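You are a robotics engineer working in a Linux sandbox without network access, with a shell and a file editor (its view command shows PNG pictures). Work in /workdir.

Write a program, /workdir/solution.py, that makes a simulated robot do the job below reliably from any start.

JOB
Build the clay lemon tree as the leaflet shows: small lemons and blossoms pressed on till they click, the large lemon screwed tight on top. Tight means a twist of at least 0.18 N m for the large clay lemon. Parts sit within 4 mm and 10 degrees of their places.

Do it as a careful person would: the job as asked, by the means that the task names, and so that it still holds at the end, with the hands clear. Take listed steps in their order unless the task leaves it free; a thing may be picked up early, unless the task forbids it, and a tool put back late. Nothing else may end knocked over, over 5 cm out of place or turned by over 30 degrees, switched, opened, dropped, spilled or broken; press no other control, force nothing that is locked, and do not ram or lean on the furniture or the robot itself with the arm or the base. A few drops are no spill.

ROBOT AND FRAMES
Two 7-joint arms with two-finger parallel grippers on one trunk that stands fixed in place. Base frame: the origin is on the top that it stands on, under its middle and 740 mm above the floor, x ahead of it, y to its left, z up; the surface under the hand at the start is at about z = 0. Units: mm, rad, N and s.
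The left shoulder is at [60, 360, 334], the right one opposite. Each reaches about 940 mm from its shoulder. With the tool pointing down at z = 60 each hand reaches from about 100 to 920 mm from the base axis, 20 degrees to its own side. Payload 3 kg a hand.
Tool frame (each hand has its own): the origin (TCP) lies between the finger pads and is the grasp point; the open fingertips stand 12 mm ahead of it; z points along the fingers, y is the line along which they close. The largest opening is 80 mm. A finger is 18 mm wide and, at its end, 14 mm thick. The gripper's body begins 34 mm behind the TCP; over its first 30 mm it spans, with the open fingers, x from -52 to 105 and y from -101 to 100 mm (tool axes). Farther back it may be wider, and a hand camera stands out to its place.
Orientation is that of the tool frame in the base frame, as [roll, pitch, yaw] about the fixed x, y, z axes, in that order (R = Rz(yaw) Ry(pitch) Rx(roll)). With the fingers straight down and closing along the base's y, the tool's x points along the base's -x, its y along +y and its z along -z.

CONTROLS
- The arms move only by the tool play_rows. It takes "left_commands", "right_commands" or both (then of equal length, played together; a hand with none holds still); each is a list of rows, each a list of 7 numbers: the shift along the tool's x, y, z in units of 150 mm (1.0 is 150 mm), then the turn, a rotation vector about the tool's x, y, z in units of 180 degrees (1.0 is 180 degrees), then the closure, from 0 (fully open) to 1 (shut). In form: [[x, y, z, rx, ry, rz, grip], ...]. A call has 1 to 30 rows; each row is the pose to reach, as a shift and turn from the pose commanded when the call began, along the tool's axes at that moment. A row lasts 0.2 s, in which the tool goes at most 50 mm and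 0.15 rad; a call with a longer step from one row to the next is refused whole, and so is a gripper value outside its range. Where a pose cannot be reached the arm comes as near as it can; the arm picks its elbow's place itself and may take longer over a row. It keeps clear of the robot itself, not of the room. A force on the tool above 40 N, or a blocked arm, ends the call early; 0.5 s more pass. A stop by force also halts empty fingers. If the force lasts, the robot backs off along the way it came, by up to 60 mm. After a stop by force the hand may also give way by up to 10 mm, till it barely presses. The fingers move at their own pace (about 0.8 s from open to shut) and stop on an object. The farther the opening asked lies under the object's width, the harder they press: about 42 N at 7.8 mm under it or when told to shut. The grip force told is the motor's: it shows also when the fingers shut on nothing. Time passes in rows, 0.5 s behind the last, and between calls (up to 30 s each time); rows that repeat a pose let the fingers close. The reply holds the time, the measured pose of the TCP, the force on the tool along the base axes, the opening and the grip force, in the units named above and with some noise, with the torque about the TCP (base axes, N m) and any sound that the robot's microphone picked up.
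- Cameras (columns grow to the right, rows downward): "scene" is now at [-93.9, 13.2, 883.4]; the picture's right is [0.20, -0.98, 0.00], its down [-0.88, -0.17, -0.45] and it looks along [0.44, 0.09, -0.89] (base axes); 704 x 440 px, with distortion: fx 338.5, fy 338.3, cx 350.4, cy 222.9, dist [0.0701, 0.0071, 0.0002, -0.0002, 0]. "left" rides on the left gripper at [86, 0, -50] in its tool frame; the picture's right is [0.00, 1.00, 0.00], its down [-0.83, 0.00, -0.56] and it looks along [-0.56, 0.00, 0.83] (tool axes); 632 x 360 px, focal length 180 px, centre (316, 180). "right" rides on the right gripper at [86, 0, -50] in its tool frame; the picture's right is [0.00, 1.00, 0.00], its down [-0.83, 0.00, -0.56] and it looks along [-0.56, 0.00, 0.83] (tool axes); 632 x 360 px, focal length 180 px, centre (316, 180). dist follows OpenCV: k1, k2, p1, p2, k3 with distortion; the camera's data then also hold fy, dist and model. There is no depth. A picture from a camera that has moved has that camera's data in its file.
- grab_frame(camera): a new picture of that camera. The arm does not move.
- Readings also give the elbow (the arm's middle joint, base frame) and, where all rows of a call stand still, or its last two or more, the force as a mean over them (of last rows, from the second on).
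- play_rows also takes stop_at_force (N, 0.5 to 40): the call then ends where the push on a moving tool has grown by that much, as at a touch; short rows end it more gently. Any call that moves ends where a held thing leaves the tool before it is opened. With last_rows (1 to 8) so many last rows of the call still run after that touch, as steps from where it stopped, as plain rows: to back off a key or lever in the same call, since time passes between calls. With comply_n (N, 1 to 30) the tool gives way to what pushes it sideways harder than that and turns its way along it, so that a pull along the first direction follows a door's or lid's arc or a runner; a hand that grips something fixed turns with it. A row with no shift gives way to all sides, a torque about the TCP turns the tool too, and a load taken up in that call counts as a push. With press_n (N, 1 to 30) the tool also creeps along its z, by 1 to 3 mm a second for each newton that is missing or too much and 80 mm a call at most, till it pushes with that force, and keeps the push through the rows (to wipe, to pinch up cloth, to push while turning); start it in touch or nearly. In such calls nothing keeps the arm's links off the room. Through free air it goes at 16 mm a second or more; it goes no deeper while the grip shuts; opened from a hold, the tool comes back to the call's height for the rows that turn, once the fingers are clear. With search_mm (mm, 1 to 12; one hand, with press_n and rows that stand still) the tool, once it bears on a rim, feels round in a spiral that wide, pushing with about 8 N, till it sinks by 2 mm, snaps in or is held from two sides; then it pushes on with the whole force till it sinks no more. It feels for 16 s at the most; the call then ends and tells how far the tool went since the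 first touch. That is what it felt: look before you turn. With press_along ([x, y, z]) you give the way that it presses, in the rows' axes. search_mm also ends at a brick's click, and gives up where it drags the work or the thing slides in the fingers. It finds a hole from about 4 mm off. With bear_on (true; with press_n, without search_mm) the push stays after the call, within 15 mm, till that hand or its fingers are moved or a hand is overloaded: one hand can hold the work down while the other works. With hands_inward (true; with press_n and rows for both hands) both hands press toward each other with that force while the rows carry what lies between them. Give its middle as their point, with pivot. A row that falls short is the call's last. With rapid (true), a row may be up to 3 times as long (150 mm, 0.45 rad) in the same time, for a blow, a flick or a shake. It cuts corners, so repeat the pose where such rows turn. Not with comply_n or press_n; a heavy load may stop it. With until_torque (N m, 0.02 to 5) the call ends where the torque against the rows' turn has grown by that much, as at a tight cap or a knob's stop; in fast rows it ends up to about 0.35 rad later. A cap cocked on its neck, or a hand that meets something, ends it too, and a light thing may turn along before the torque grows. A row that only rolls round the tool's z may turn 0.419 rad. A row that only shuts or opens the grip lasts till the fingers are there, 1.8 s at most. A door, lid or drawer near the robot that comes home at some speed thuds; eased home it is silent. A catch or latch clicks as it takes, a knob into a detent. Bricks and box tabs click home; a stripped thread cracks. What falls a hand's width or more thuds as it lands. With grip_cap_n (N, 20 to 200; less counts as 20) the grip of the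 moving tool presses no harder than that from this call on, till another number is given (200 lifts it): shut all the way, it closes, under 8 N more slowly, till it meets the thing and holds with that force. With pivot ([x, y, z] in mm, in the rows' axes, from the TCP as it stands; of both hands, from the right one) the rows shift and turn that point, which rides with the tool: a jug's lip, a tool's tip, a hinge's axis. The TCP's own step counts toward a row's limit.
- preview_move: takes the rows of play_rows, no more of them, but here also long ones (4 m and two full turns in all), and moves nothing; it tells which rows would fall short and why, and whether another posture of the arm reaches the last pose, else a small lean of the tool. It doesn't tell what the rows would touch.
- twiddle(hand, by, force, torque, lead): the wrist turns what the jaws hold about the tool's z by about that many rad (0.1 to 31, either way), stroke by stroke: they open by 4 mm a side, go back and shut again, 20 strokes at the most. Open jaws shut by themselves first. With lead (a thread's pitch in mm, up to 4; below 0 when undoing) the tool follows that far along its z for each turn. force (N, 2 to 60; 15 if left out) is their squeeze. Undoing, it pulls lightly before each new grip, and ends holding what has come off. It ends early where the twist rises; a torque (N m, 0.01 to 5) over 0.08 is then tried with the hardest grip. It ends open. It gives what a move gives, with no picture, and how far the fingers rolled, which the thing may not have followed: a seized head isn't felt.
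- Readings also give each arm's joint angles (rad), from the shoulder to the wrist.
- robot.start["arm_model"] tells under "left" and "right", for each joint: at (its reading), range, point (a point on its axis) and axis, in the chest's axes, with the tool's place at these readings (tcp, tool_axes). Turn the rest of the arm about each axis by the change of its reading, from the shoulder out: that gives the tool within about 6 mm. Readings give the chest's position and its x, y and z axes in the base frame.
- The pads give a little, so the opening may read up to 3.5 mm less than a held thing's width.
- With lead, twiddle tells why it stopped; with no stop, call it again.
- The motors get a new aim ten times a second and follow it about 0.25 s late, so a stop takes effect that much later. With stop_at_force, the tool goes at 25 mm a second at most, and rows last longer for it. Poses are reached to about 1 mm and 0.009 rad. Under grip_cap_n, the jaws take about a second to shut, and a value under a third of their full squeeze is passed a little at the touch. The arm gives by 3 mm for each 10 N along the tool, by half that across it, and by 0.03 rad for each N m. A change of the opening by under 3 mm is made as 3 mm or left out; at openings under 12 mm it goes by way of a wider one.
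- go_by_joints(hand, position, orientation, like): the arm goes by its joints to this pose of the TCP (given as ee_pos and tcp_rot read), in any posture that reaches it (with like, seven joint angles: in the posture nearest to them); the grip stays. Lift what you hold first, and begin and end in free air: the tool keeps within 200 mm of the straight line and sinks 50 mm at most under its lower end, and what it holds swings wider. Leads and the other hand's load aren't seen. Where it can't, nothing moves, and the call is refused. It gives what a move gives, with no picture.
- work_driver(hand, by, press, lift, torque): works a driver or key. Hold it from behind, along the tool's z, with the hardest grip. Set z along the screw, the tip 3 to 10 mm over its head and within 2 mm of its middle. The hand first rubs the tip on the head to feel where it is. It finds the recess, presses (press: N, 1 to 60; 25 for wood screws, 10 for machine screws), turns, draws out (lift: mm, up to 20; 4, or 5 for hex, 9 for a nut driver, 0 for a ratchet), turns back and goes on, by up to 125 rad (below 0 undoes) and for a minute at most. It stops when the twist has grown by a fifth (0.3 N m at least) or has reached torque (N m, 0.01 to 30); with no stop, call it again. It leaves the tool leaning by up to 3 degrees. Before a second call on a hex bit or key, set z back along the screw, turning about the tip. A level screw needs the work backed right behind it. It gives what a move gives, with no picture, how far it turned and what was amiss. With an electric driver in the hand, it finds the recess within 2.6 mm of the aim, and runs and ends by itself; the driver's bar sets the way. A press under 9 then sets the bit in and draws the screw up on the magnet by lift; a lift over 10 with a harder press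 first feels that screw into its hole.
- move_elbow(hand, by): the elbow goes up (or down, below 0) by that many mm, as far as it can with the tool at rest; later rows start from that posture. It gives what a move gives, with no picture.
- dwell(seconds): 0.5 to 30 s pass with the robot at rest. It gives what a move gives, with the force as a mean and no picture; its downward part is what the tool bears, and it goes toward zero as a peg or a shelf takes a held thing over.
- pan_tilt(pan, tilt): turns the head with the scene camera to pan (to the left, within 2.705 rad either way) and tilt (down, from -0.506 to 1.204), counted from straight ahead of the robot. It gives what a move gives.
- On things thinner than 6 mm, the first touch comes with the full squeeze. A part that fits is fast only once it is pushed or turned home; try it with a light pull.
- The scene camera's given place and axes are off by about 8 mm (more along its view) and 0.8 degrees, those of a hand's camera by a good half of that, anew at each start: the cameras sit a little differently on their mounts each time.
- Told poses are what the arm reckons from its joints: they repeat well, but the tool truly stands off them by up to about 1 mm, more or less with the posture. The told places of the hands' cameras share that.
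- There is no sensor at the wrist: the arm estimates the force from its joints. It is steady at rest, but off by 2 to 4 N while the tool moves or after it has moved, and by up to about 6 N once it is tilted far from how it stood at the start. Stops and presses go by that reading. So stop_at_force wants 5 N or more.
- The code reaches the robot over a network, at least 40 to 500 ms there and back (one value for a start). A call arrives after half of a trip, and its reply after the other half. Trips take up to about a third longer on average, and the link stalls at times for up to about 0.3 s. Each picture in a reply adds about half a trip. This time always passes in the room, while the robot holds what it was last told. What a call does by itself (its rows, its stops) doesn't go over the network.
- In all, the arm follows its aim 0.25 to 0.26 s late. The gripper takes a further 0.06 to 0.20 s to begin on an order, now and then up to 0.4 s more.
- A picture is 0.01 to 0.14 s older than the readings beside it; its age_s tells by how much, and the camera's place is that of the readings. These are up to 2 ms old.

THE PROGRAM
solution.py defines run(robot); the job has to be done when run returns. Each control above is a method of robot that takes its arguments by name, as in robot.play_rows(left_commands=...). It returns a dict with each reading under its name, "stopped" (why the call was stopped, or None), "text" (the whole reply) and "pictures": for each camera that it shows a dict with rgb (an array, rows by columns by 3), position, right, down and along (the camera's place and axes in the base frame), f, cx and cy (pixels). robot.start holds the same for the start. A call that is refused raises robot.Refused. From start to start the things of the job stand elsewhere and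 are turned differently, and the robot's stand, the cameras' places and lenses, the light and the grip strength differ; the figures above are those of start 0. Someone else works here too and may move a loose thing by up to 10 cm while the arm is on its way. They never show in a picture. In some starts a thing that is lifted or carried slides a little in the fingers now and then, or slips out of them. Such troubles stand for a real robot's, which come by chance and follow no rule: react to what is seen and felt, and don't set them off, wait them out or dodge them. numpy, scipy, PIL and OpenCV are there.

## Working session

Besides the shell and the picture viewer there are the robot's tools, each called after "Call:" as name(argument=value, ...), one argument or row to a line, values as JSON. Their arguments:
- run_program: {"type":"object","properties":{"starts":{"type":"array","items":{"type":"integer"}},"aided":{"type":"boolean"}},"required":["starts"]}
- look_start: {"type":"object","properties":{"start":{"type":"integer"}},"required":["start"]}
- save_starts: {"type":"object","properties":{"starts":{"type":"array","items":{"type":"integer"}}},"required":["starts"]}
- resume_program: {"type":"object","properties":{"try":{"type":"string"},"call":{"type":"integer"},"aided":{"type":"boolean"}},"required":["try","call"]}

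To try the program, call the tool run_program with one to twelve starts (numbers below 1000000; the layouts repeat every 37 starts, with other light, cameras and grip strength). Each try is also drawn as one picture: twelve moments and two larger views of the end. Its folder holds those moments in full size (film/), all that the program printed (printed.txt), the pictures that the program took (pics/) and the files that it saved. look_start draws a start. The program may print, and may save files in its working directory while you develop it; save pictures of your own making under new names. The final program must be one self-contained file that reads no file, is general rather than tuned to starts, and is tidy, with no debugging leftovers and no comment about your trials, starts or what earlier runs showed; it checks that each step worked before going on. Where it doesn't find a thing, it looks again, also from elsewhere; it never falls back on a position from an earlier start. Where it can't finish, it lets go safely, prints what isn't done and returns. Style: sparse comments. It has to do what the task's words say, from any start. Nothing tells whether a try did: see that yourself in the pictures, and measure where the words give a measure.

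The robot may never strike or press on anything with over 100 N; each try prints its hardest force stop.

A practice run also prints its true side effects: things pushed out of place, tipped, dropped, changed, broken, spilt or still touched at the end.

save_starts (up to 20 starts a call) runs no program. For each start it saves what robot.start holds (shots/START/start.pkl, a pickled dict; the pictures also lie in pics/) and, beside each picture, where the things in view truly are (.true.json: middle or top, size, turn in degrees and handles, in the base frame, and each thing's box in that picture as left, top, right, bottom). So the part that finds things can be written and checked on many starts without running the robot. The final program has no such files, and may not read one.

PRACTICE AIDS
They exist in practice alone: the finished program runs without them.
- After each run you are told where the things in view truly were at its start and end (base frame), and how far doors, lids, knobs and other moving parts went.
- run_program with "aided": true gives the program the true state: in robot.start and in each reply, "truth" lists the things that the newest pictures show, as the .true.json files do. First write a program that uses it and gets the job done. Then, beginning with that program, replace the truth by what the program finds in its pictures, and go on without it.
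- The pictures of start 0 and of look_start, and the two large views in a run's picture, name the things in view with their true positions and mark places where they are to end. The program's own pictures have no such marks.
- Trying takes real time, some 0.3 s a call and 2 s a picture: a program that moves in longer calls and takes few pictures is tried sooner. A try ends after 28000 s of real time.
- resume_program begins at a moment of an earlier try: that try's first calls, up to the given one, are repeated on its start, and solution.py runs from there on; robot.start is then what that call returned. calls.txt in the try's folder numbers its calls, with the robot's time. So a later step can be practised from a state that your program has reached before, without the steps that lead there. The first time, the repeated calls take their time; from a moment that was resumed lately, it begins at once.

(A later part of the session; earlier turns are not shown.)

```bash
cd /workdir && cat src/k_build.py
```

```text
# ---------------------------------------------------------------- building the tree

STEPS = [LONG_TRUNK, BIG_BRANCH] + [LEMON] * 4 + [BLOSSOM] * 4 + [LONG_TRUNK, SMALL_BRANCH] + [LEMON] * 4 + [SHORT_TRUNK, BIG_LEMON]
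# The tilts from which a part settles well when it is let go, each with its cost.
RESTING = {LEMON: ((0, 1), (90, 3)), BIG_LEMON: ((90, 0),), BIG_BRANCH: ((0, 0),), SMALL_BRANCH: ((0, 0),),
           BLOSSOM: ((0, 0), (12, 3), (70, 14), (85, 15), (100, 16)),
           LONG_TRUNK: ((0, 0), (15, 3), (90, 14)), SHORT_TRUNK: ((0, 0), (15, 1), (30, 3), (90, 14))}
PEG_HEIGHT, SQUARE_PART, THREAD_START, TWIST = 11.0, 170.0, 189.0, 0.3


def held_part(arm):
    return replace(arm.held, pose=arm.pose @ arm.held.pose)


def peg_pose(branch, index):
    """The seat of a level branch under the peg's tip, leaning outward as the branch does when it is pressed."""
    seat = branch.shape.pegs[index][1]
    tip = branch.pose @ (seat + Z * PEG_HEIGHT)
    return Pose((*tip[:2], branch.pose.p[2] + seat[2]), turn(np.cross(Z, unit(tip - branch.pose.p)) * deg(3)))


class Builder(Rig):
    def __init__(self, robot):
        super().__init__(robot)
        self.unseen = []

    @property
    def stack(self):
        return [part for part in self.tree if part.shape not in FRUIT]

    @property
    def top(self):
        return POT_TOP + sum(part.shape.height for part in self.stack)

    def goals(self, shape):
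        if shape in FRUIT:
            branch, colour = self.stack[-1], 'yellow' if shape is LEMON else 'white'
            taken = [part.seat for part in self.tree]
            return [Goal(peg_pose(branch, i), -45 * Z, SPINS, peg=i)
                    for i, (cup, _) in enumerate(branch.shape.pegs) if cup == colour and (branch, i) not in taken]
        heights = [THREAD_START] if shape is BIG_LEMON else sorted({max(self.top, z) for z in (168, 160, 150, 130, 105, 0)})
        return [Goal(self.room.pot.pose @ Pose(Z * z), Z * (z - ROD_TOP - 25), QUARTERS if shape.pegs else SPINS, (z - self.top) / 200 + 5 * (z > self.top + 75))
                for z in heights]

    def resting_goals(self, part):
        """Open places to put the part down: upright if it stands well, or else with its top towards an arm."""
        shape, goals = part.shape, []
        for spot, cost in self.free_spots(part):
            towards = min((arm.shoulder - spot for arm in self.arms), key=norm) * (X + Y)
            for tilt, extra in RESTING[shape] + ((np.degrees(part.tilt), 30),) * (not shape.pegs):
                for bearing in SPINS[::3] if tilt else [0.0]:
                    askew = 0.7 * abs(angle(heading(bearing), towards) - 0.8) * (tilt > 50)
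                    goals.append(Goal(rest_pose(shape, spot, tilt, bearing), -50 * Z, SPINS, cost + extra + askew))
        return goals

    # taking

    def go_to_best(self, plan):
        """Brings an arm to the approach pose of the best option that it can get to."""
        for _ in range(8):
            option = plan()
            if option is NOTHING:
                break
            if not option.arm.held and abs(option.arm.gap - option.gap) > 1:
                option.arm.set_gap(option.gap)
            if option.arm.approach(option):
                return option
        return NOTHING

    def go_to_goal(self, arm, goals):
        option = self.go_to_best(lambda: best_option(arm, placings(arm.held, goals, arm.width + 9), self.obstacles(), arm.load))
        if option is NOTHING:
            raise Trouble(f'the {arm.held.shape.name} cannot be brought to its place in this grasp')
        return option

    def pick(self, part, option):
        arm, view = option.arm, option.arm.look()
        seen = fit(option.part, [view], 0.4, 0.02, 0.05, (3, 2, 1.5), nearby(part, [p for p in self.loose if p is not part]))
        shift = seen.centre - option.part.centre
        if seen.score < (0.08 if part.shape is BLOSSOM else 0.2) or norm(shift) > 4 or part.lies and end_vote(seen, view) < -0.85:
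            raise Trouble(f'the {part.shape.name} does not lie as it did')
        tool = option.tool.moved(shift * (X + Y))
        if arm.line(tool, 10, 4, stop_at_force=8) and norm(arm.pose.p - tool.p) > 3:
            arm.failed.append(option.tool)
            arm.line(option.above, 15)
            raise Trouble(f'the fingers met something at the {part.shape.name}')
        arm.set_gap(0, grip_cap_n=35 if part.shape is LEMON else 25)
        if not -option.leeway < arm.gap - option.width < 2.5:
            arm.set_gap(option.gap)
            arm.line(option.above, 15)
            raise Trouble(f'the {part.shape.name} is not between the fingers')
        pose = arm.pose.inv() @ seen.pose
        across = (pose @ part.shape.pieces[0][1])[:, 1] if option.width in (part.shape.width, SOCKET) else (pose @ part.shape.points)[:, 1]
        arm.held, arm.width = Part(part.shape, pose.moved(-Y * (across.min() + across.max()) / 2)), arm.gap
        self.loose.remove(part)
        if arm.line(option.above, 15, stop_at_force=25):
            raise Trouble(f'the {part.shape.name} did not come up')
        return arm

    def check_hold(self, arm, view, keen=False):
        """Measures how the part sits in the fingers now. Of a round one, the camera sees only a slide across its sight."""
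        part = held_part(arm)
        if arm.gap < arm.width - 6:
            raise Trouble(f'the {part.shape.name} has slipped out')
        if part.shape.pegs:
            kept, slid = fit(part, [view], 0.2, 0.01, 0.01, (2, 1.5)), fit(part, [view], 2.0, 0.15, 0.1, (8, 6, 4, 2.5, 1.5))
            if slid.score > max(0.35, kept.score + (0 if keen else 0.15)):
                arm.held.pose = arm.pose.inv() @ slid.pose
            return
        slid = fit(part, [view], 3.0, 0.01, 0.03, (7, 4, 2.5, 1.5))
        across = unit(np.cross(part.centre - view.pose.p, arm.pose.R[:, 1]))
        slide = (slid.centre - part.centre) @ across
        if slid.score > 0.2 and (keen or abs(slide) > part.shape.width / 15):
            arm.held.pose = arm.pose.inv() @ part.pose.moved(across * slide)

    def release(self, arm, above):
        arm.set_gap(arm.width + 9)
        arm.held = None
        arm.line(arm.pose.moved(Z * (above.p - arm.pose.p)), 16)

    def put_down(self, arm):
        held = arm.held
        option = self.go_to_goal(arm, self.resting_goals(held_part(arm)))
        self.check_hold(arm, arm.look())
        tool = option.tool
        lowest = ((tool @ held.pose) @ held.shape.points)[:, 2].min() - self.room.floor(option.part.centre)
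        arm.line(tool.moved(-Z * (lowest + 0.5)), 5, stop_at_force=6)
        self.loose.append(held_part(arm))
        self.release(arm, option.above)

    def plan_shift(self, part):
        return plan_transfer(self.arms, part, self.resting_goals(part), self.obstacles(part), shifting_turns(part))

    def plan_mount(self, part, limit=np.inf):
        return plan_transfer(self.arms, part, self.goals(part.shape), self.obstacles(part), mounting_turns(part), limit)

    def shift_one(self, parts):
        """Puts the first of the parts that can be taken down where, and so that, it is easier to take."""
        for part in parts:
            if self.plan_shift(part) is not NOTHING:
                self.inspect(part)
                option = self.go_to_best(lambda: self.plan_shift(part))
                if option is not NOTHING:
                    self.put_down(self.pick(part, option))
                    return True
        return False

    def shove(self, part):
        """Pushes or rakes a part that cannot be grasped out of its corner."""
        option = self.go_to_best(lambda: plan_shove(self, part))
        if option is not NOTHING:
            arm = option.arm
            arm.failed.append(option.tool)
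            with contextlib.suppress(Trouble):
                if not arm.line(option.tool, 10, stop_at_force=8):
                    arm.set_gap(min(option.gap, 0.7 * part.shape.width), grip_cap_n=25)
                    arm.line(option.tool.moved(option.part.pose.p - part.pose.p), 4, stop_at_force=12)
            if arm.gap > 3:
                arm.set_gap(arm.gap + 14)
            part.pose = part.pose.moved((arm.pose.p - option.tool.p) * (X + Y))
            arm.rise(50)
            self.survey()

    def fetch(self, shape):
        """Takes a part of that shape in a grasp that brings it to the tree; rather than use an awkward one, it shifts the part first."""
        for limit in (13, 16) + (np.inf,) * 6:
            parts = sorted((p for p in self.loose if p.shape is shape), key=lambda p: p.tilt + (p.score < 0.35) + self.random.uniform(0, 0.3))
            if not parts:
                raise Trouble(f'no {shape.name} was found')
            part = next((p for p in parts if self.plan_mount(p, limit) is not NOTHING), parts[0])
            self.inspect(part)
            option = self.go_to_best(lambda: self.plan_mount(part, limit))
            if option is not NOTHING:
                return self.pick(part, option)
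            neighbours = sorted(nearby(part, [p for p in self.loose if p not in parts]), key=lambda p: norm(p.centre - part.centre))
            if limit < np.inf:
                self.shift_one([part])
            elif not self.shift_one([part] + [p for p in parts + neighbours if p is not part]):
                self.shove(part)
        raise Trouble(f'no grasp brings the {shape.name} to the tree')

    def clear_around_pot(self):
        """Moves parts away that the grown tree would make hard to take."""
        pot = self.room.pot.pose
        crown = place_balls(pot, balls(lathe([(75, 100), (70, 130), (46, 180)], sides=16), 18))
        for part in sorted(self.loose, key=lambda p: -norm(p.centre - pot.p)):
            if norm((part.centre - pot.p)[:2]) < 200 and part.shape is not BIG_BRANCH:
                candidates, obstacles = [c for lean in ALL_LEANS for c in grasps(part, lean)], self.obstacles(part)
                limit = min(easiest(self.arms, candidates, obstacles, 9).cost, 9) + 3
                if easiest(self.arms, candidates, np.vstack([obstacles, crown]), limit) is NOTHING:
                    self.shift_one([part])

    # mounting

    def fit_tree(self, view, pot_pose, held):
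        """Copies of the pot and the tree's parts with the top branch fitted to the view, their score, and the hub's miss."""
        parts, off_rod = [replace(part) for part in [self.room.pot] + self.tree], 0.0
        move_together(parts, pot_pose)
        for branch in [part for part in self.tree if part.shape.pegs][-1:]:
            crown = [copy for copy, part in zip(parts[1:], self.tree) if branch in (part, part.seat[0])]
            whole, others = joined(crown), [part for part in parts[1:] if part not in crown] + held
            fits = [fit(replace(whole, pose=whole.pose.turned(Z * spin)), [view], (0.5, 0.5, 0.3), 0.06, 0.04, (6, 4, 2, 1.5), others)
                    for spin in deg([0, 9, -9])]
            move_together(crown, max(fits, key=lambda p: p.score).pose)
            off_rod = norm((crown[0].pose.p - pot_pose.p)[:2])
        return parts, fit(joined(parts), [view], 0.15, 0.001, 0.003, (2, 1.5), held).score, off_rod

    def check_tree(self, view, held=()):
        """Measures the pot and the top branch again; a branch can tip and turn a little on the rod."""
        parts, held = [self.room.pot] + self.tree, list(held)
        pots = [fit(parts[0], [view], (0.15, 0.15, 0.05), 0.001, 0.003, (3, 2, 1.5), self.tree + held),
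                fit(joined(parts), [view], (5, 5, 0.05), 0.001, 0.1, (9, 6, 4, 2, 1.5), held)]
        kept, moved = (self.fit_tree(view, pot.pose, held) for pot in pots)
        seen, score, _ = moved if moved[1] > max(kept[1] + 0.12 - 0.05 * (kept[2] - moved[2]), 0.25) else kept
        if score < 0.15:
            raise Trouble('the tree has been moved')
        for part, copy in zip(parts, seen):
            part.pose = copy.pose

    def line_up(self, arm, again):
        """Brings the held part over a goal, and tells the goal and the tool pose there after a last look."""
        shape = arm.held.shape
        for _ in range(3):
            goals = self.goals(shape)
            option = self.go_to_goal(arm, goals)
            view = arm.look()
            self.check_hold(arm, view, again)
            if arm.held.lies and end_vote(held_part(arm), view) < -0.85:
                arm.held = arm.held.flipped
                raise Trouble(f'the {shape.name} is held the wrong way round')
            self.check_tree(view, [held_part(arm)])
            goal = self.goals(shape)[goals.index(option.goal)]
            pose = goal.pose @ option.goal.pose.inv() @ option.part.pose
            if not shape.pegs:
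                now = held_part(arm).pose.R
                pose = Pose(goal.pose.p, swing(now[:, 2], goal.pose.axis) @ now)
            tool = pose @ arm.held.pose.inv()
            if norm(tool.p - option.tool.p) < 5 and norm(turn_of(tool.R @ option.tool.R.T)) < 0.12:
                return goal, tool
        raise Trouble(f'the {shape.name} cannot be brought to the tree in this grasp')

    def lower(self, arm, tool, depth):
        """Lowers the held part from over a tip, that high above the tool pose, till it is there or bears on something."""
        arm.heard = ''
        if arm.line(tool.moved(Z * (depth + 5)), 12, 1.0, stop_at_force=10):
            raise Trouble(f'the {arm.held.shape.name} met something over the tree')
        arm.line(tool, 4, stop_at_force=6)

    def press_on(self, arm):
        shape, branch = arm.held.shape, self.stack[-1]
        for again in (False, True, True):
            goal, tool = self.line_up(arm, again)
            seat, above = branch.shape.pegs[goal.peg][1], tool.moved(-goal.way)
            self.lower(arm, tool, (branch.pose @ seat - goal.pose.p)[2] + PEG_HEIGHT)
            arm.push(-Z, 9, 5)
            if arm.pose.p[2] > tool.p[2] + 2.5:
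                arm.push(-Z, 9, 2, search_mm=4)
            for force in (13, 18, 23, 28):
                off = arm.pose.p - tool.p
                if 'snap' in arm.heard or norm(off[:2]) > 6 or not -14 < off[2] < 4 or arm.push(-Z, force, 8)['stopped']:
                    break
            if 'snap' not in arm.heard:
                deepest = arm.pose
                arm.line(deepest.moved(Z * 20), 15)
                if 'snap' in arm.heard:
                    arm.line(deepest, 4, stop_at_force=6)
            if 'snap' in arm.heard:
                spin = held_part(arm).pose.R
                self.tree.append(Part(shape, Pose(branch.pose @ seat, swing(spin[:, 2], branch.pose.axis) @ spin), seat=(branch, goal.peg)))
                return self.release(arm, above)
            arm.line(above, 16, stop_at_force=20)
        raise Trouble(f'the {shape.name} did not click')

    def slide_on(self, arm):
        shape = arm.held.shape
        for again in (False, True, True):
            goal, tool = self.line_up(arm, again)
            self.lower(arm, tool, ROD_TOP - goal.pose.p[2])
            threaded = tool.p[2] + max(4, SQUARE_PART - goal.pose.p[2])
            if arm.pose.p[2] > tool.p[2] + 4:
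                arm.line(tool, 3, stop_at_force=7)
            if arm.pose.p[2] > threaded:
                arm.push(-Z, 8, 3)
            if arm.pose.p[2] > threaded:
                arm.push(-Z, 9, 2, search_mm=4)
            if arm.pose.p[2] < threaded and norm((arm.pose.p - tool.p)[:2]) < 6:
                for _ in range(3):
                    if arm.pose.p[2] > tool.p[2] + 10:
                        arm.line(arm.pose.moved(Z * (tool.p - arm.pose.p)), 4, stop_at_force=7)
                spin, height = held_part(arm).pose.R, THREAD_START if shape is BIG_LEMON else self.top
                self.tree.append(Part(shape, Pose(self.room.pot.pose.p + Z * height, swing(spin[:, 2], Z) @ spin)))
                return self.release(arm, tool.moved(-goal.way))
            arm.rise((tool.p - goal.way - arm.pose.p)[2], stop_at_force=20)
        raise Trouble(f'the {shape.name} did not go on the rod')

    def push_home(self, seen):
        """Takes hold of the newest part of the tree where it is seen to hang, and pushes it down."""
        candidates, obstacles = [c for lean in LEANS for c in grasps(seen, lean)], self.obstacles(self.tree[-1])
        option = self.go_to_best(lambda: easiest(self.arms, candidates, obstacles))
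        if option is not NOTHING:
            arm = option.arm
            if not arm.line(option.tool, 10, stop_at_force=8):
                arm.set_gap(0, grip_cap_n=30)
                arm.push(-Z, 25 if seen.shape in FRUIT else 8, 12)
                arm.set_gap(option.gap)
            arm.line(option.above, 16)

    def in_place(self, views=()):
        """Whether the newest part of the tree is seen in its place; one that hangs too high is pushed home."""
        part, others = self.tree[-1], self.tree[:-1] + [self.room.pot]
        rises = (0, 7) if part.shape in FRUIT + (BIG_LEMON,) else np.arange(0, ROD_TOP - part.pose.p[2], 8)
        guesses = [part.pose.moved(Z * rise).turned(Z * spin) for rise in rises for spin in deg([0, 24, 48] if part.shape is BLOSSOM else [0])]
        for attempt in range(4):
            views = views if views and not attempt else self.close_views(part.centre)
            fits = [fit(replace(part, pose=pose), views, 1.2, 0.06, 0.1, (4, 2.5, 1.5), others) for pose in guesses]
            seen = max(fits, key=lambda p: p.score + 0.08 * (p is fits[0]))
            if seen.score > 0.2 and norm(seen.centre - part.centre) < 3.5:
                part.pose = seen.pose if part.shape.pegs else part.pose
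                return True
            if attempt and seen.score > 0.3:
                self.push_home(seen)
        return False

    def confirm(self, arm):
        """Sees that the newest part stayed on the tree; if it is not seen there, it is looked for elsewhere."""
        with contextlib.suppress(Trouble):
            view = arm.look()
            if not self.tree[-1].shape.pegs:
                self.check_tree(view)
            if self.in_place([view]):
                return
        part, pot = self.tree.pop(), self.room.pot.pose
        self.loose.append(part)
        self.free_hands()
        self.survey()
        part.pose = self.room.pot.pose @ pot.inv() @ part.pose
        self.loose = [other for other in self.loose if other.shape is not part.shape or norm((other.centre - part.centre)[:2]) > 15]
        if sum(other.shape is part.shape for other in self.loose + self.tree) == KIT[part.shape]:
            raise Trouble(f'the {part.shape.name} did not stay on the tree')
        self.tree.append(part)
        if not self.in_place():
            self.unseen.append(part.shape.name)

    def tighten(self):
        lemon = self.tree[-1]
        for _ in range(3):
            candidates = [Option(0.0, Pose(lemon.pose.p + Z * 35, tool_axes(spin)), -50 * Z, BIG_LEMON.width + 14) for spin in SPINS]
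            option = self.go_to_best(lambda: easiest(self.arms, candidates, self.obstacles(lemon)))
            if option is NOTHING:
                break
            arm = option.arm
            arm.heard = ''
            if not arm.line(option.tool, 10, stop_at_force=8):
                for _ in range(6):
                    reply = arm.call('twiddle', hand=arm.name, by=12.0, force=15, torque=TWIST, lead=0.8)
                    if reply['stopped']:
                        break
                arm.set_gap(option.gap)
            arm.rise(50)
            if 'torque asked for' in arm.heard:
                lemon.pose.p[2] = self.top - BIG_LEMON.height
                return self.confirm(arm)
        raise Trouble('the large lemon did not get tight')

    # the whole job

    def free_hands(self):
        for arm in self.arms:
            if arm.held and arm.gap < arm.width - 6:
                arm.held = None
            for _ in range(4):
                if not arm.parked and arm.gaps(arm.q[None], self.obstacles())[0] < 10:
                    arm.rise(25, stop_at_force=15)
            if arm.held:
                self.put_down(arm)

    def persist(self, action, *arguments):
        for attempt in range(10):
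            try:
                if attempt:
                    self.free_hands()
                    self.survey()
                return action(*arguments)
            except Trouble as trouble:
                print(f'Trying again: {trouble}')
        raise Trouble('too many tries failed')

    def add(self, shape, count):
        if len(self.tree) < count:
            arm = self.fetch(shape)
            (self.press_on if shape in FRUIT else self.slide_on)(arm)
            self.confirm(arm)

    def build(self):
        self.overview()
        self.measure()
        for count, shape in enumerate(STEPS, 1):
            if shape is BIG_BRANCH:
                self.persist(self.clear_around_pot)
            self.persist(self.add, shape, count)
        self.persist(self.tighten)


def run(robot):
    builder = Builder(robot)
    try:
        builder.build()
        print(f'Not seen in place: {", ".join(builder.unseen)}.' if builder.unseen else 'The lemon tree is built.')
    except Trouble as trouble:
        left = [shape.name for shape in STEPS[len(builder.tree):]] + ['tightening the large lemon']
        print(f'Not finished: {trouble}. Still to do: {", ".join(left)}.')
        with contextlib.suppress(Trouble):
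            builder.free_hands()
    for arm in builder.arms:
        with contextlib.suppress(Trouble):
            arm.park()
```

```bash
cd /workdir && cat src/j_rig.py src/h_plan.py
```

```text
# ---------------------------------------------------------------- keeping track of the table

SURVEY = [((480, 270), 420, 0, 0), ((300, 250), 350, 0, 25), ((330, 100), 410, 60, 0),
          ((350, 200), 390, -80, 10), ((200, 130), 400, -170, 5), ((180, 160), 380, -25, 50)]


class Rig:
    def __init__(self, robot):
        self.robot, self.state = robot, dict(robot.start)
        self.room = Room()
        self.loose, self.tree = [], []
        self.arms = [Arm(self, 'left'), Arm(self, 'right')]
        self.random = np.random.default_rng(1)

    def call(self, name, **arguments):
        try:
            reply = getattr(self.robot, name)(**arguments)
        except self.robot.Refused as refusal:
            raise NoWay(f'refused: {refusal}') from refusal
        self.state.update(reply)
        return reply

    def obstacles(self, but=None):
        return np.vstack([self.room.edges()] + [part.balls for part in self.loose + self.tree if part is not but])

    def overview(self):
        """Parks both arms and finds the room and the pot roughly, with the head's camera."""
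        for arm in self.arms:
            arm.set_gap(OPEN)
            arm.line(Pose((400, arm.side * max(200, abs(arm.pose.p[1])), max(420, arm.pose.p[2])), DOWN))
        for arm in self.arms:
            arm.park()
        self.call('pan_tilt', pan=0.0, tilt=1.15)
        view = View(self.robot.grab_frame(camera='scene')['pictures']['scene'])
        view.adjust(Pose(), white_balance([view]))
        self.room.corner = find_corner([view]) + (-20, 10, 0)
        self.room.pot = find_pot([view])

    def sweep(self, arm, vary):
        """Pictures of the arm's half of the table; with vary, from other places."""
        views = []
        arm.set_gap(OPEN)
        for (x, y), distance, yaw, lean in SURVEY:
            dx, dy, further, around = vary * self.random.uniform((-90, -90, -110, -40), (60, 150, 0, 40))
            target = np.array([x + dx, arm.side * (y + dy), 0])
            for rise in (0, 50, 100):
                tool = arm.aim(target, distance + further + rise, arm.side * deg(yaw + around), deg(lean))
                if arm.hand_gaps(tool.p[None], tool.R[None], OPEN, self.obstacles())[0] > 30:
                    with contextlib.suppress(NoWay):
                        arm.travel(tool)
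                        views.append(arm.look())
                    break
        return views

    def calibrated_sweep(self, arm):
        views = []
        for attempt in range(4):
            views += self.sweep(arm, attempt > 0)
            with contextlib.suppress(Trouble):
                arm.correction, doubt = calibrate(views)
                if doubt < 1.3:
                    arm.balance = white_balance(views)
                    for view in views:
                        view.adjust(arm.correction, arm.balance)
                    return views
        raise Trouble(f'the {arm.name} camera could not be calibrated')

    def measure(self):
        views = [view for arm in self.arms[::-1] for view in self.calibrated_sweep(arm)]
        self.room.corner = find_corner(views)
        self.room.leaflet = find_leaflet(views, self.room)
        self.survey(views)

    def survey(self, views=None):
        """Finds the pot, the boards and the parts that are not on the tree yet."""
        found, last_seen = [], self.loose
        for attempt in range(4):
            views = views or [view for arm in sorted(self.arms, key=lambda a: a.parked) for view in self.sweep(arm, attempt > 0)]
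            if not attempt:
                self.locate_pot(views)
                self.room.boards = [board for board in find_boards(views, self.room) if board.score > 0.15]
            for view, part in itertools.product(views, self.tree):
                for _, points in part.shape.pieces:
                    view.screen(part.pose @ points)
            found, views = find_parts(views, self.room, self.tree, found, last_seen), None
            self.loose = found + [part for part in last_seen if not any(overlap(part, p) for p in found)]
            if sum(part.score > SURE for part in found) + len(self.tree) == sum(KIT.values()):
                break
        self.loose = found
        for part in [part for part in found if part.score < SURE]:
            try:
                self.inspect(part)
            except Gone:
                self.loose.remove(part)

    def locate_pot(self, views):
        near = fit(self.room.pot, views, (8, 8, 0.5), 0.002, 0.2, (10, 7, 4, 2, 1.5), self.tree)
        pot = max(near, find_pot(views, self.tree), key=lambda p: p.score + 0.1 * (p is near))
        if pot.score < 0.15:
            raise Trouble('the pot was not found')
        quarters = np.round((self.room.pot.pose.yaw - pot.pose.yaw) / QUARTERS[1])
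        move_together([self.room.pot] + self.tree, pot.pose @ Pose(R=turn(Z * quarters * QUARTERS[1])))

    def close_views(self, target, count=2, earlier=()):
        views = list(earlier)
        for _ in range(count + 3):
            option = plan_view(self.arms, target, self.obstacles(), views)
            if option is not NOTHING and option.arm.approach(option):
                views.append(option.arm.look())
            if option is NOTHING or len(views) == count:
                break
        return views

    def inspect(self, part):
        """Measures a loose part and its neighbours from close by, till it is clear how it lies."""
        for arm in self.arms:
            if arm.gap < 70:
                arm.set_gap(OPEN)
        others, views = [other for other in self.loose + self.tree if other is not part], []
        for count in (2, 3, 4):
            views = self.close_views(part.centre, count, views)
            if not views:
                return
            if part.shape.pegs:
                seen = fit(part, views, 3, 0.1, 0.1, (5, 3, 2, 1.5), nearby(part, others))
            else:
                spot = part.pose @ (Z * part.shape.height / 2) * (X + Y) + Z * (part.pose @ part.shape.points)[:, 2].min()
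                seen = identify(part.shape, spot, views, others, [part.pose])
            seen = settle(seen, views, self.room, nearby(seen, others))
            if seen.score < 0.3:
                raise Gone(f'the {part.shape.name} is not where it was')
            doubtful = part.shape in (LEMON, BIG_LEMON) and seen.lies and sum(end_vote(seen, view) for view in views) < 0.9
            if len(views) > 1 and not doubtful:
                break
        part.pose, part.score = seen.pose, seen.score
        for other in self.loose:
            if other is not part and norm(other.centre - part.centre) < 70:
                seen = fit(other, views, 2, 0.1, 0.2, (3, 2), [part])
                other.pose = seen.pose if seen.score > 0.4 else other.pose

    def crowding(self, spots, part):
        """The cost of having the part at each of the spots."""
        room = np.minimum(ball_gaps(spots[:, None] + Z * 15, np.zeros(1), self.obstacles(part)), self.room.wall_distance(spots + Z * 60) - 40)
        room -= part.shape.half[0]
        from_rod = norm((spots - self.room.pot.pose.p)[:, :2])
        from_arms = np.min([norm((spots - arm.shoulder)[:, :2]) for arm in self.arms], 0)
        cost = np.maximum(50 - room, 0) / 8 + np.maximum(240 - from_rod, 0) / 15 + np.maximum(280 - from_arms, 0) / 30
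        cost += np.maximum(160 - from_arms, 0) / 5 + np.maximum(200 - self.room.wall_distance(spots + Z * 160), 0) / 60
        return np.where((room > 8) & (spots[:, 0] > self.room.corner[0] + 120), cost, np.inf)

    def free_spots(self, part):
        """Open, flat places away from the tree, the nearest first."""
        spots = GRID[::5, ::5].reshape(-1, 3)
        spots = spots[(spots[:, 0] > 150) & (spots[:, 0] < 480) & (np.abs(spots[:, 1]) < 420)]
        spots = spots + Z * self.room.floor(spots)[:, None]
        ring = lathe([(part.shape.half[0] + 14, 0)], sides=12)
        flat = np.all(self.room.floor(spots[:, None] + ring) == spots[:, 2:], 1)
        cost = np.where(flat, self.crowding(spots, part) + norm(spots - part.centre) / 400 + self.random.uniform(0, 0.5, len(spots)), np.inf)
        chosen = []
        while len(chosen) < 4 and np.isfinite(cost.min()):
            chosen.append((spots[cost.argmin()], cost.min()))
            cost[norm(spots - chosen[-1][0]) < 90] = np.inf
        return chosen

# ---------------------------------------------------------------- choosing grasps

@dataclass(eq=False)
class Goal:
    """Where a part is let go; it comes in along the way and may be spun about its axis by any of the spins."""
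    pose: Pose
    way: np.ndarray
    spins: np.ndarray
    cost: float = 0.0
    peg: int = None


@dataclass
class Option:
    """A tool pose, the way in from its approach pose, and the posture for that approach."""
    cost: float
    tool: Pose = None
    way: np.ndarray = None
    gap: float = 0.0
    part: Part = None
    goal: Goal = None
    width: float = 0.0
    leeway: float = 0.0
    arm: Arm = None
    q: np.ndarray = None

    @property
    def above(self):
        return self.tool.moved(-self.way)


NOTHING = Option(np.inf)
SPINS = np.arange(24) * np.pi / 12
FINE_SPINS = np.arange(48) * np.pi / 24
LEANS = deg([0, 15, -15, 30, -30, 45, -45, 60, -60, 75, -75, 90, -90])
ALL_LEANS = deg(np.arange(-165, 181, 15))
SOCKET = 15.0
LEAN_TOLL = {LEMON: 2.0, BLOSSOM: 4.0, BIG_BRANCH: 3.0, SMALL_BRANCH: 3.0, BIG_LEMON: 1.5, LONG_TRUNK: 1.0, SHORT_TRUNK: 1.0}
# How far the fingers stay short of the middle, and how much wider they open than the part, each with its cost.
DEPTHS = ((0, 0.0), (3, 0.7), (6, 1.5), (8.5, 4.0))
MARGINS = ((16, 0.0), (9, 1.0), (5, 4.0))


def way_gaps(arm, options, way, obstacles, load=NO_BALLS):
    """Least clearance of the hand on its way to each of the options; the load counts only at the way's beginning."""
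    p, R = np.array([c.tool.p for c in options]), np.array([c.tool.R for c in options])
    least = np.full(len(options), 1e3)
    for share in (0, 1, 0.2, 0.4, 0.7):
        live = least > -2
        if live.any():
            room = arm.hand_gaps((p - way * share)[live], R[live], options[0].gap, obstacles, load if share == 1 else NO_BALLS)
            least[live] = np.minimum(least[live], room)
    return least


def best_option(arm, candidates, obstacles, load=NO_BALLS, limit=np.inf):
    """The cheapest of the candidates that leaves the hand and the arm clear all the way in."""
    candidates = [replace(c, cost=c.cost + arm.distrust(c.tool)) for c in candidates if c.cost < limit]
    for gap in sorted({c.gap for c in candidates}):
        group = [c for c in candidates if c.gap == gap]
        least = way_gaps(arm, group, np.array([c.way for c in group]), obstacles, load)
        for c, room in zip(group, least):
            c.cost = c.cost + 0.06 * max(8 - room, 0) ** 2 + 8 * max(2 - room, 0) if room > 1 else np.inf
    queue = sorted(candidates, key=lambda c: c.cost)
    best = NOTHING
    while queue and queue[0].cost + 0.7 < min(best.cost, limit):
        batch, queue = [c for c in queue[:16] if c.cost < limit], queue[16:]
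        for c, q, cost in zip(batch, *arm.postures([[c.above, c.tool] for c in batch], obstacles)):
            if c.cost + cost < min(best.cost, limit):
                best = replace(c, cost=c.cost + cost, arm=arm, q=q)
    return best


def easiest(arms, candidates, obstacles, limit=np.inf):
    return min((best_option(arm, candidates, obstacles, limit=limit) for arm in arms), key=lambda option: option.cost)


def pinch(points, across):
    """The middle between the places where jaws that close in that direction meet the points, and their opening then."""
    extent = points @ across
    contacts = [points[np.abs(extent - end) < 0.4].mean(0) for end in (extent.min(), extent.max())]
    return np.mean(contacts, 0), float(np.round(np.ptp(extent)))


def grasps(part, lean, spin=0.0, skew=0.0):
    """Ways to take the part with the tool leaning that much from its axis.

    The spin is counted from the twigs or petals. With a skew, the hand is turned about the vertical afterwards.
    """
    shape, height, width = part.shape, part.shape.waist, part.shape.width
    poses, spins = [level_frame(part.pose)], FINE_SPINS if part.lies else SPINS
    if shape.pegs:
        poses, spins, height = [part.pose], QUARTERS, 8 + 12 * np.cos(lean) + 9 * abs(np.sin(lean))
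    elif shape is BLOSSOM and np.cos(lean) < -0.3:
        height, width = 1.0, SOCKET
    elif shape is BLOSSOM and not part.lies:
        poses, spins = [part.pose], np.arange(10) * np.pi / 5
    elif shape in TRUNKS and not skew:
        poses.append(poses[0] @ Pose(Z * shape.height, DOWN))
    found = []
    for pose, about in itertools.product(poses, spins + spin):
        middle, R = pose @ (Z * height), turn(Z * skew) @ pose.R @ tool_axes(about, lean)
        if R[2, 2] > -0.4 or abs(R[2, 1]) > 0.55:
            continue
        if skew:
            middle, width = pinch(pose @ shape.points, R[:, 1])
        way, taken = -50 * unit(Z - R[:, 1] * R[2, 1]), part if shape is BLOSSOM else replace(part, pose=pose)
        for (back, shallow), (margin, narrow) in itertools.product(DEPTHS[:1] if shape.pegs else DEPTHS, MARGINS):
            cost, tool = 6 * abs(R[2, 1]) + shallow + narrow, Pose(middle - R[:, 2] * back, R)
            found.append(Option(cost, tool, way, width + margin, taken, width=width, leeway=0.3 * width if skew else 4.0))
    return found


def mounting_turns(part):
    """Cost, lean, spin and skew of the grasps in which the part can be put on the tree."""
    spins = [(0.0, 0)]
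    if part.shape.pegs:
        spins = [(0.0, spin) for spin in range(0, 90, 15)]
    elif part.shape is BLOSSOM and not part.lies:
        spins += [(1.5, 9), (1.5, -9), (2.5, 18)]
    return [(LEAN_TOLL[part.shape] * abs(lean) + 0.2 * (lean < 0) + cost, lean, deg(spin), 0.0) for lean in LEANS for cost, spin in spins]


def shifting_turns(part):
    """The same for all grasps that lift the part; those between the usual ones are tried last."""
    turns = [(cost, spin, 0) for cost, lean, spin, _ in mounting_turns(part) if not lean]
    if not part.lies:
        turns += [(6.0, deg(spin), 0) for spin in (5, -5)]
    else:
        awkward = 3.0 * (part.shape not in (LEMON, BIG_LEMON))
        turns += [((6.0 if skew % 30 else 3.0) + awkward * np.sin(deg(2 * skew)) ** 2, 0.0, skew) for skew in range(-75, 91, 15) if skew]
    return [(cost + rare, lean + deg(off), spin, deg(skew)) for lean in ALL_LEANS for cost, spin, skew in turns for rare, off in ((0, 0), (5, 5), (5, 10))]


def shove_option(part, gap, flip, bearing, length, askew, lean, roll, x, z):
    """A finger behind the part, to push it with the spot x, z of its face: the inner one if the hand is open."""
    yaw = bearing + askew - np.pi / 2
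    R = turn(heading(yaw) * roll) @ tool_axes(yaw + flip, lean)
    points, push = part.pose @ part.shape.points, R[:, 1] * np.cos(flip)
    rear = points[np.argmin(points @ push)]
    aim = (rear + part.pose @ (Z * part.shape.height / 2)) / 2
    p = aim + push * ((rear - aim) @ push + (gap / 2 - 4 if gap else -24)) - R @ (x, 0, z)
    cost = 15 * askew ** 2 + 10 * roll ** 2 + (x / 3) ** 2 + (max(z - 5, 0) / 3) ** 2 + 3 * (not gap)
    return Option(cost, Pose(p, R), -50 * Z, gap, replace(part, pose=part.pose.moved(heading(bearing) * length)))


def plan_shove(rig, part):
    """The best stroke that takes the part to a more open place without it or the hand meeting anything."""
    obstacles, cover, arm, found = rig.obstacles(part), part.balls + (0, 0, 3, 0), rig.arms[0], []

    def part_gaps(strokes):
        paths = [cover[:, :3] + strokes[:, None] * share for share in np.linspace(0, 1, 9)]
        return np.min([np.minimum((rig.room.distance(path) - cover[:, 3]).min(1), ball_gaps(path, cover[:, 3], obstacles)) for path in paths], 0)

    def costs_of(trials, gap, flip):
        options = [shove_option(part, gap, flip, *trial) for trial in trials.T]
        strokes = np.array([option.part.pose.p - part.pose.p for option in options])
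        shut = [replace(option, gap=min(gap, part.shape.width)) for option in options]
        room = np.minimum(way_gaps(arm, options, -50 * Z, obstacles), way_gaps(arm, shut, -strokes, obstacles))
        least = np.minimum(room, part_gaps(strokes) + allowance)
        costs = np.minimum(2 * rig.crowding(part.centre * (X + Y) + strokes, part), 50) + [option.cost for option in options]
        costs += 0.2 * np.maximum(6 - room, 0) ** 2 + 10 * np.maximum(2 - least, 0)
        found.extend(replace(option, cost=cost) for option, cost, spare in zip(options, costs, least) if spare > 1)
        return costs

    allowance = 4 - min(part_gaps(np.zeros((1, 3)))[0], 2)
    for gap, flip, bearing in itertools.product((OPEN, 0.0), (0, np.pi), QUARTERS):
        ranges = [(bearing - 0.8, bearing + 0.8), (35, 80), (-0.45, 0.45), (-1.05, 1.05), (-0.15, 0.35), (-10, 10), (0, 22)]
        differential_evolution(costs_of, ranges, (gap, flip), maxiter=25, popsize=10, polish=False, updating='deferred', vectorized=True)
    return easiest(rig.arms, found, np.vstack([obstacles, part.balls - (0, 0, 0, 3)]))


def placings(held, goals, gap):
    """Tool poses that bring the held part to the goals."""
    found = []
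    for goal in goals:
        for spin in goal.spins:
            pose = goal.pose @ Pose(R=turn(Z * spin))
            tool = pose @ held.pose.inv()
            if tool.R[2, 2] < 0.3 and abs(tool.R[2, 1]) < 0.35:
                found.append(Option(goal.cost + 3 * abs(tool.R[2, 1]), tool, goal.way, gap, replace(held, pose=pose), goal))
    return found


def plan_transfer(arms, part, goals, obstacles, turns, limit=np.inf):
    """The best grasp from which the same arm can bring the part to one of the goals with some room to spare."""
    around = np.vstack([obstacles, part.balls - (0, 0, 0, 4)])
    best = NOTHING
    for (cost, lean, spin, skew), arm in itertools.product(sorted(turns), sorted(arms, key=lambda a: norm(a.shoulder - part.centre))):
        spare = min(best.cost, limit) - cost
        if spare < 2:
            break
        pick = best_option(arm, grasps(part, lean, spin, skew), around, limit=spare - 2)
        if pick is not NOTHING:
            held = replace(part, pose=pick.tool.inv() @ pick.part.pose)
            place = best_option(arm, placings(held, goals, pick.width + 10), obstacles + (0, 0, 0, 1), held.balls, spare - pick.cost - 0.5)
            if place is not NOTHING:
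                best = replace(pick, cost=cost + pick.cost + place.cost)
    return best


def plan_view(arms, target, obstacles, earlier=()):
    """A close view of the target with a free line of sight, from a side not used in the earlier views."""
    sights = obstacles[norm(obstacles[:, :3] - target) > 30]
    best = NOTHING
    for arm in sorted(arms, key=lambda a: a.parked):
        candidates = []
        for distance, lean, yaw in itertools.product((150, 200, 270), deg([0, 25, 55, -25]), SPINS[::2]):
            tool = arm.aim(target, distance, yaw, lean)
            eye = tool @ arm.mount.p
            line = np.linspace(target, eye, 16)[None, 2:]
            cost = (distance - 150) / 30 + 4 * (lean - 0.2) ** 2 + 2 * (lean < 0) + arm.parked + 0.4 * np.clip(16 - ball_gaps(line, np.zeros(14), sights)[0], 0, 20)
            cost += sum(8 * max(0.9 - angle(eye - target, view.pose.p - target), 0) for view in earlier)
            candidates.append(Option(cost, tool, np.zeros(3), arm.gap))
        option = best_option(arm, candidates, obstacles + (0, 0, 0, 15), limit=best.cost)
        best = option if option.cost < best.cost else best
    return best
```

```bash
cd /workdir && ls runs | tail -12 && grep -c . runs/041_start102/log.txt && grep -n "FAILED" runs/041_start102/log.txt | cut -c1-200 | head -40
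```

```text
040_start65
040_start69
040_start84
040_start88
041_start102
041_start121
041_start140
041_start54
041_start55
041_start72
041_start86
041_start89
737
277: 374  approach opt[left c4.5 (184 -301 96) z(-0.21 -0.37 -0.91) x(0.5 0.8 -0.4) g80] FAILED
290: 402  approach opt[left c17.0 (173 -324 31) z(-0.78 -0.38 -0.50) x(-0.4 -0.2 0.9) g44 lean60] FAILED
300: 419  approach opt[left c18.7 (175 -326 33) z(-0.87 0.02 -0.50) x(-0.5 0.0 0.9) g44 lean60] FAILED
310: 437  approach opt[left c21.7 (174 -322 33) z(-0.71 -0.50 -0.50) x(-0.4 -0.3 0.9) g44 lean60] FAILED
320: 455  approach opt[left c21.4 (173 -324 35) z(-0.55 -0.17 -0.82) x(0.8 0.2 -0.6) g44 lean-35] FAILED
330: 477  approach opt[right c21.9 (173 -324 31) z(-0.78 -0.38 -0.50) x(-0.4 -0.2 0.9) g44 lean60] FAILED
340: 498  approach opt[right c24.1 (175 -326 33) z(-0.87 0.02 -0.50) x(-0.5 0.0 0.9) g44 lean60] FAILED
408: 618  approach opt[right c19.0 (180 374 31) z(-0.84 0.22 -0.50) x(-0.5 0.1 0.9) g38 lean60] FAILED
418: 640  approach opt[right c17.6 (176 376 32) z(-0.57 -0.00 -0.82) x(0.8 -0.0 -0.6) g38 lean-35] FAILED
631: 943  approach opt[left c3.6 (-70 175 63) z(0.82 -0.00 -0.57) x(0.6 -0.0 0.8) g80] FAILED
632: 943  approach opt[left c5.2 (-88 175 109) z(0.82 -0.00 -0.57) x(0.6 -0.0 0.8) g80] FAILED
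634: 945  approach opt[left c6.9 (-112 175 175) z(0.82 -0.00 -0.57) x(0.6 -0.0 0.8) g80] FAILED
635: 959  approach opt[left c11.8 (-34 160 89) z(0.37 0.21 -0.91) x(-0.8 -0.5 -0.4) g80] FAILED
636: 959  approach opt[left c12.5 (-141 175 151) z(0.42 0.00 -0.91) x(-0.9 0.0 -0.4) g80] FAILED
637: 959  approach opt[left c13.6 (-37 158 88) z(0.37 0.21 -0.91) x(0.8 0.5 0.4) g80] FAILED
638: 967  approach opt[left c15.5 (-30 162 137) z(0.37 0.21 -0.91) x(0.8 0.5 0.4) g80] FAILED
639: 967  approach opt[right c16.8 (95 176 175) z(-0.82 0.00 -0.57) x(-0.6 0.0 0.8) g80] FAILED
640: 967  approach opt[left c17.0 (-20 168 206) z(0.37 0.21 -0.91) x(0.8 0.5 0.4) g80] FAILED
644: 985  approach opt[left c14.8 (-2 163 206) z(-0.21 0.37 -0.91) x(-0.5 0.8 0.4) g80] FAILED
645: 985  approach opt[right c16.2 (124 174 151) z(-0.42 0.00 -0.91) x(0.9 -0.0 -0.4) g80] FAILED
672:1074  approach opt[left c15.7 (-8 173 25) z(0.76 0.15 -0.63) x(0.6 -0.0 0.8) g72 lean146] FAILED
673:1075  approach opt[left c16.4 (-9 173 28) z(0.12 0.28 -0.95) x(-0.6 0.8 0.2) g58 lean-90] FAILED
674:1076  approach opt[left c16.4 (-10 168 25) z(0.28 0.33 -0.90) x(0.3 0.8 0.4) g71 lean-95] FAILED
675:1077  approach opt[left c16.4 (-10 171 26) z(0.53 0.27 -0.81) x(0.6 0.6 0.6) g76 lean-140] FAILED
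676:1077  approach opt[left c17.1 (-7 172 21) z(0.26 0.32 -0.91) x(-0.6 -0.7 -0.4) g75 lean98] FAILED
683:1088  approach opt[left c19.3 (-7 173 24) z(-0.33 0.46 -0.83) x(0.5 -0.7 -0.6) g58 lean65] FAILED
684:1095  approach opt[left c21.6 (-7 173 26) z(0.57 0.15 -0.81) x(-0.8 0.0 -0.6) g72 lean-131] FAILED
685:1099  approach opt[left c20.1 (-7 172 24) z(0.29 0.23 -0.93) x(-0.9 -0.3 -0.3) g76 lean-119] FAILED
687:1106  approach opt[left c20.3 (-80 175 115) z(0.42 0.00 -0.91) x(-0.9 0.0 -0.4) g76] FAILED
691:1116  approach opt[left c16.5 (-7 173 21) z(0.69 0.32 -0.64) x(0.6 0.3 0.8) g76 lean121] FAILED
```

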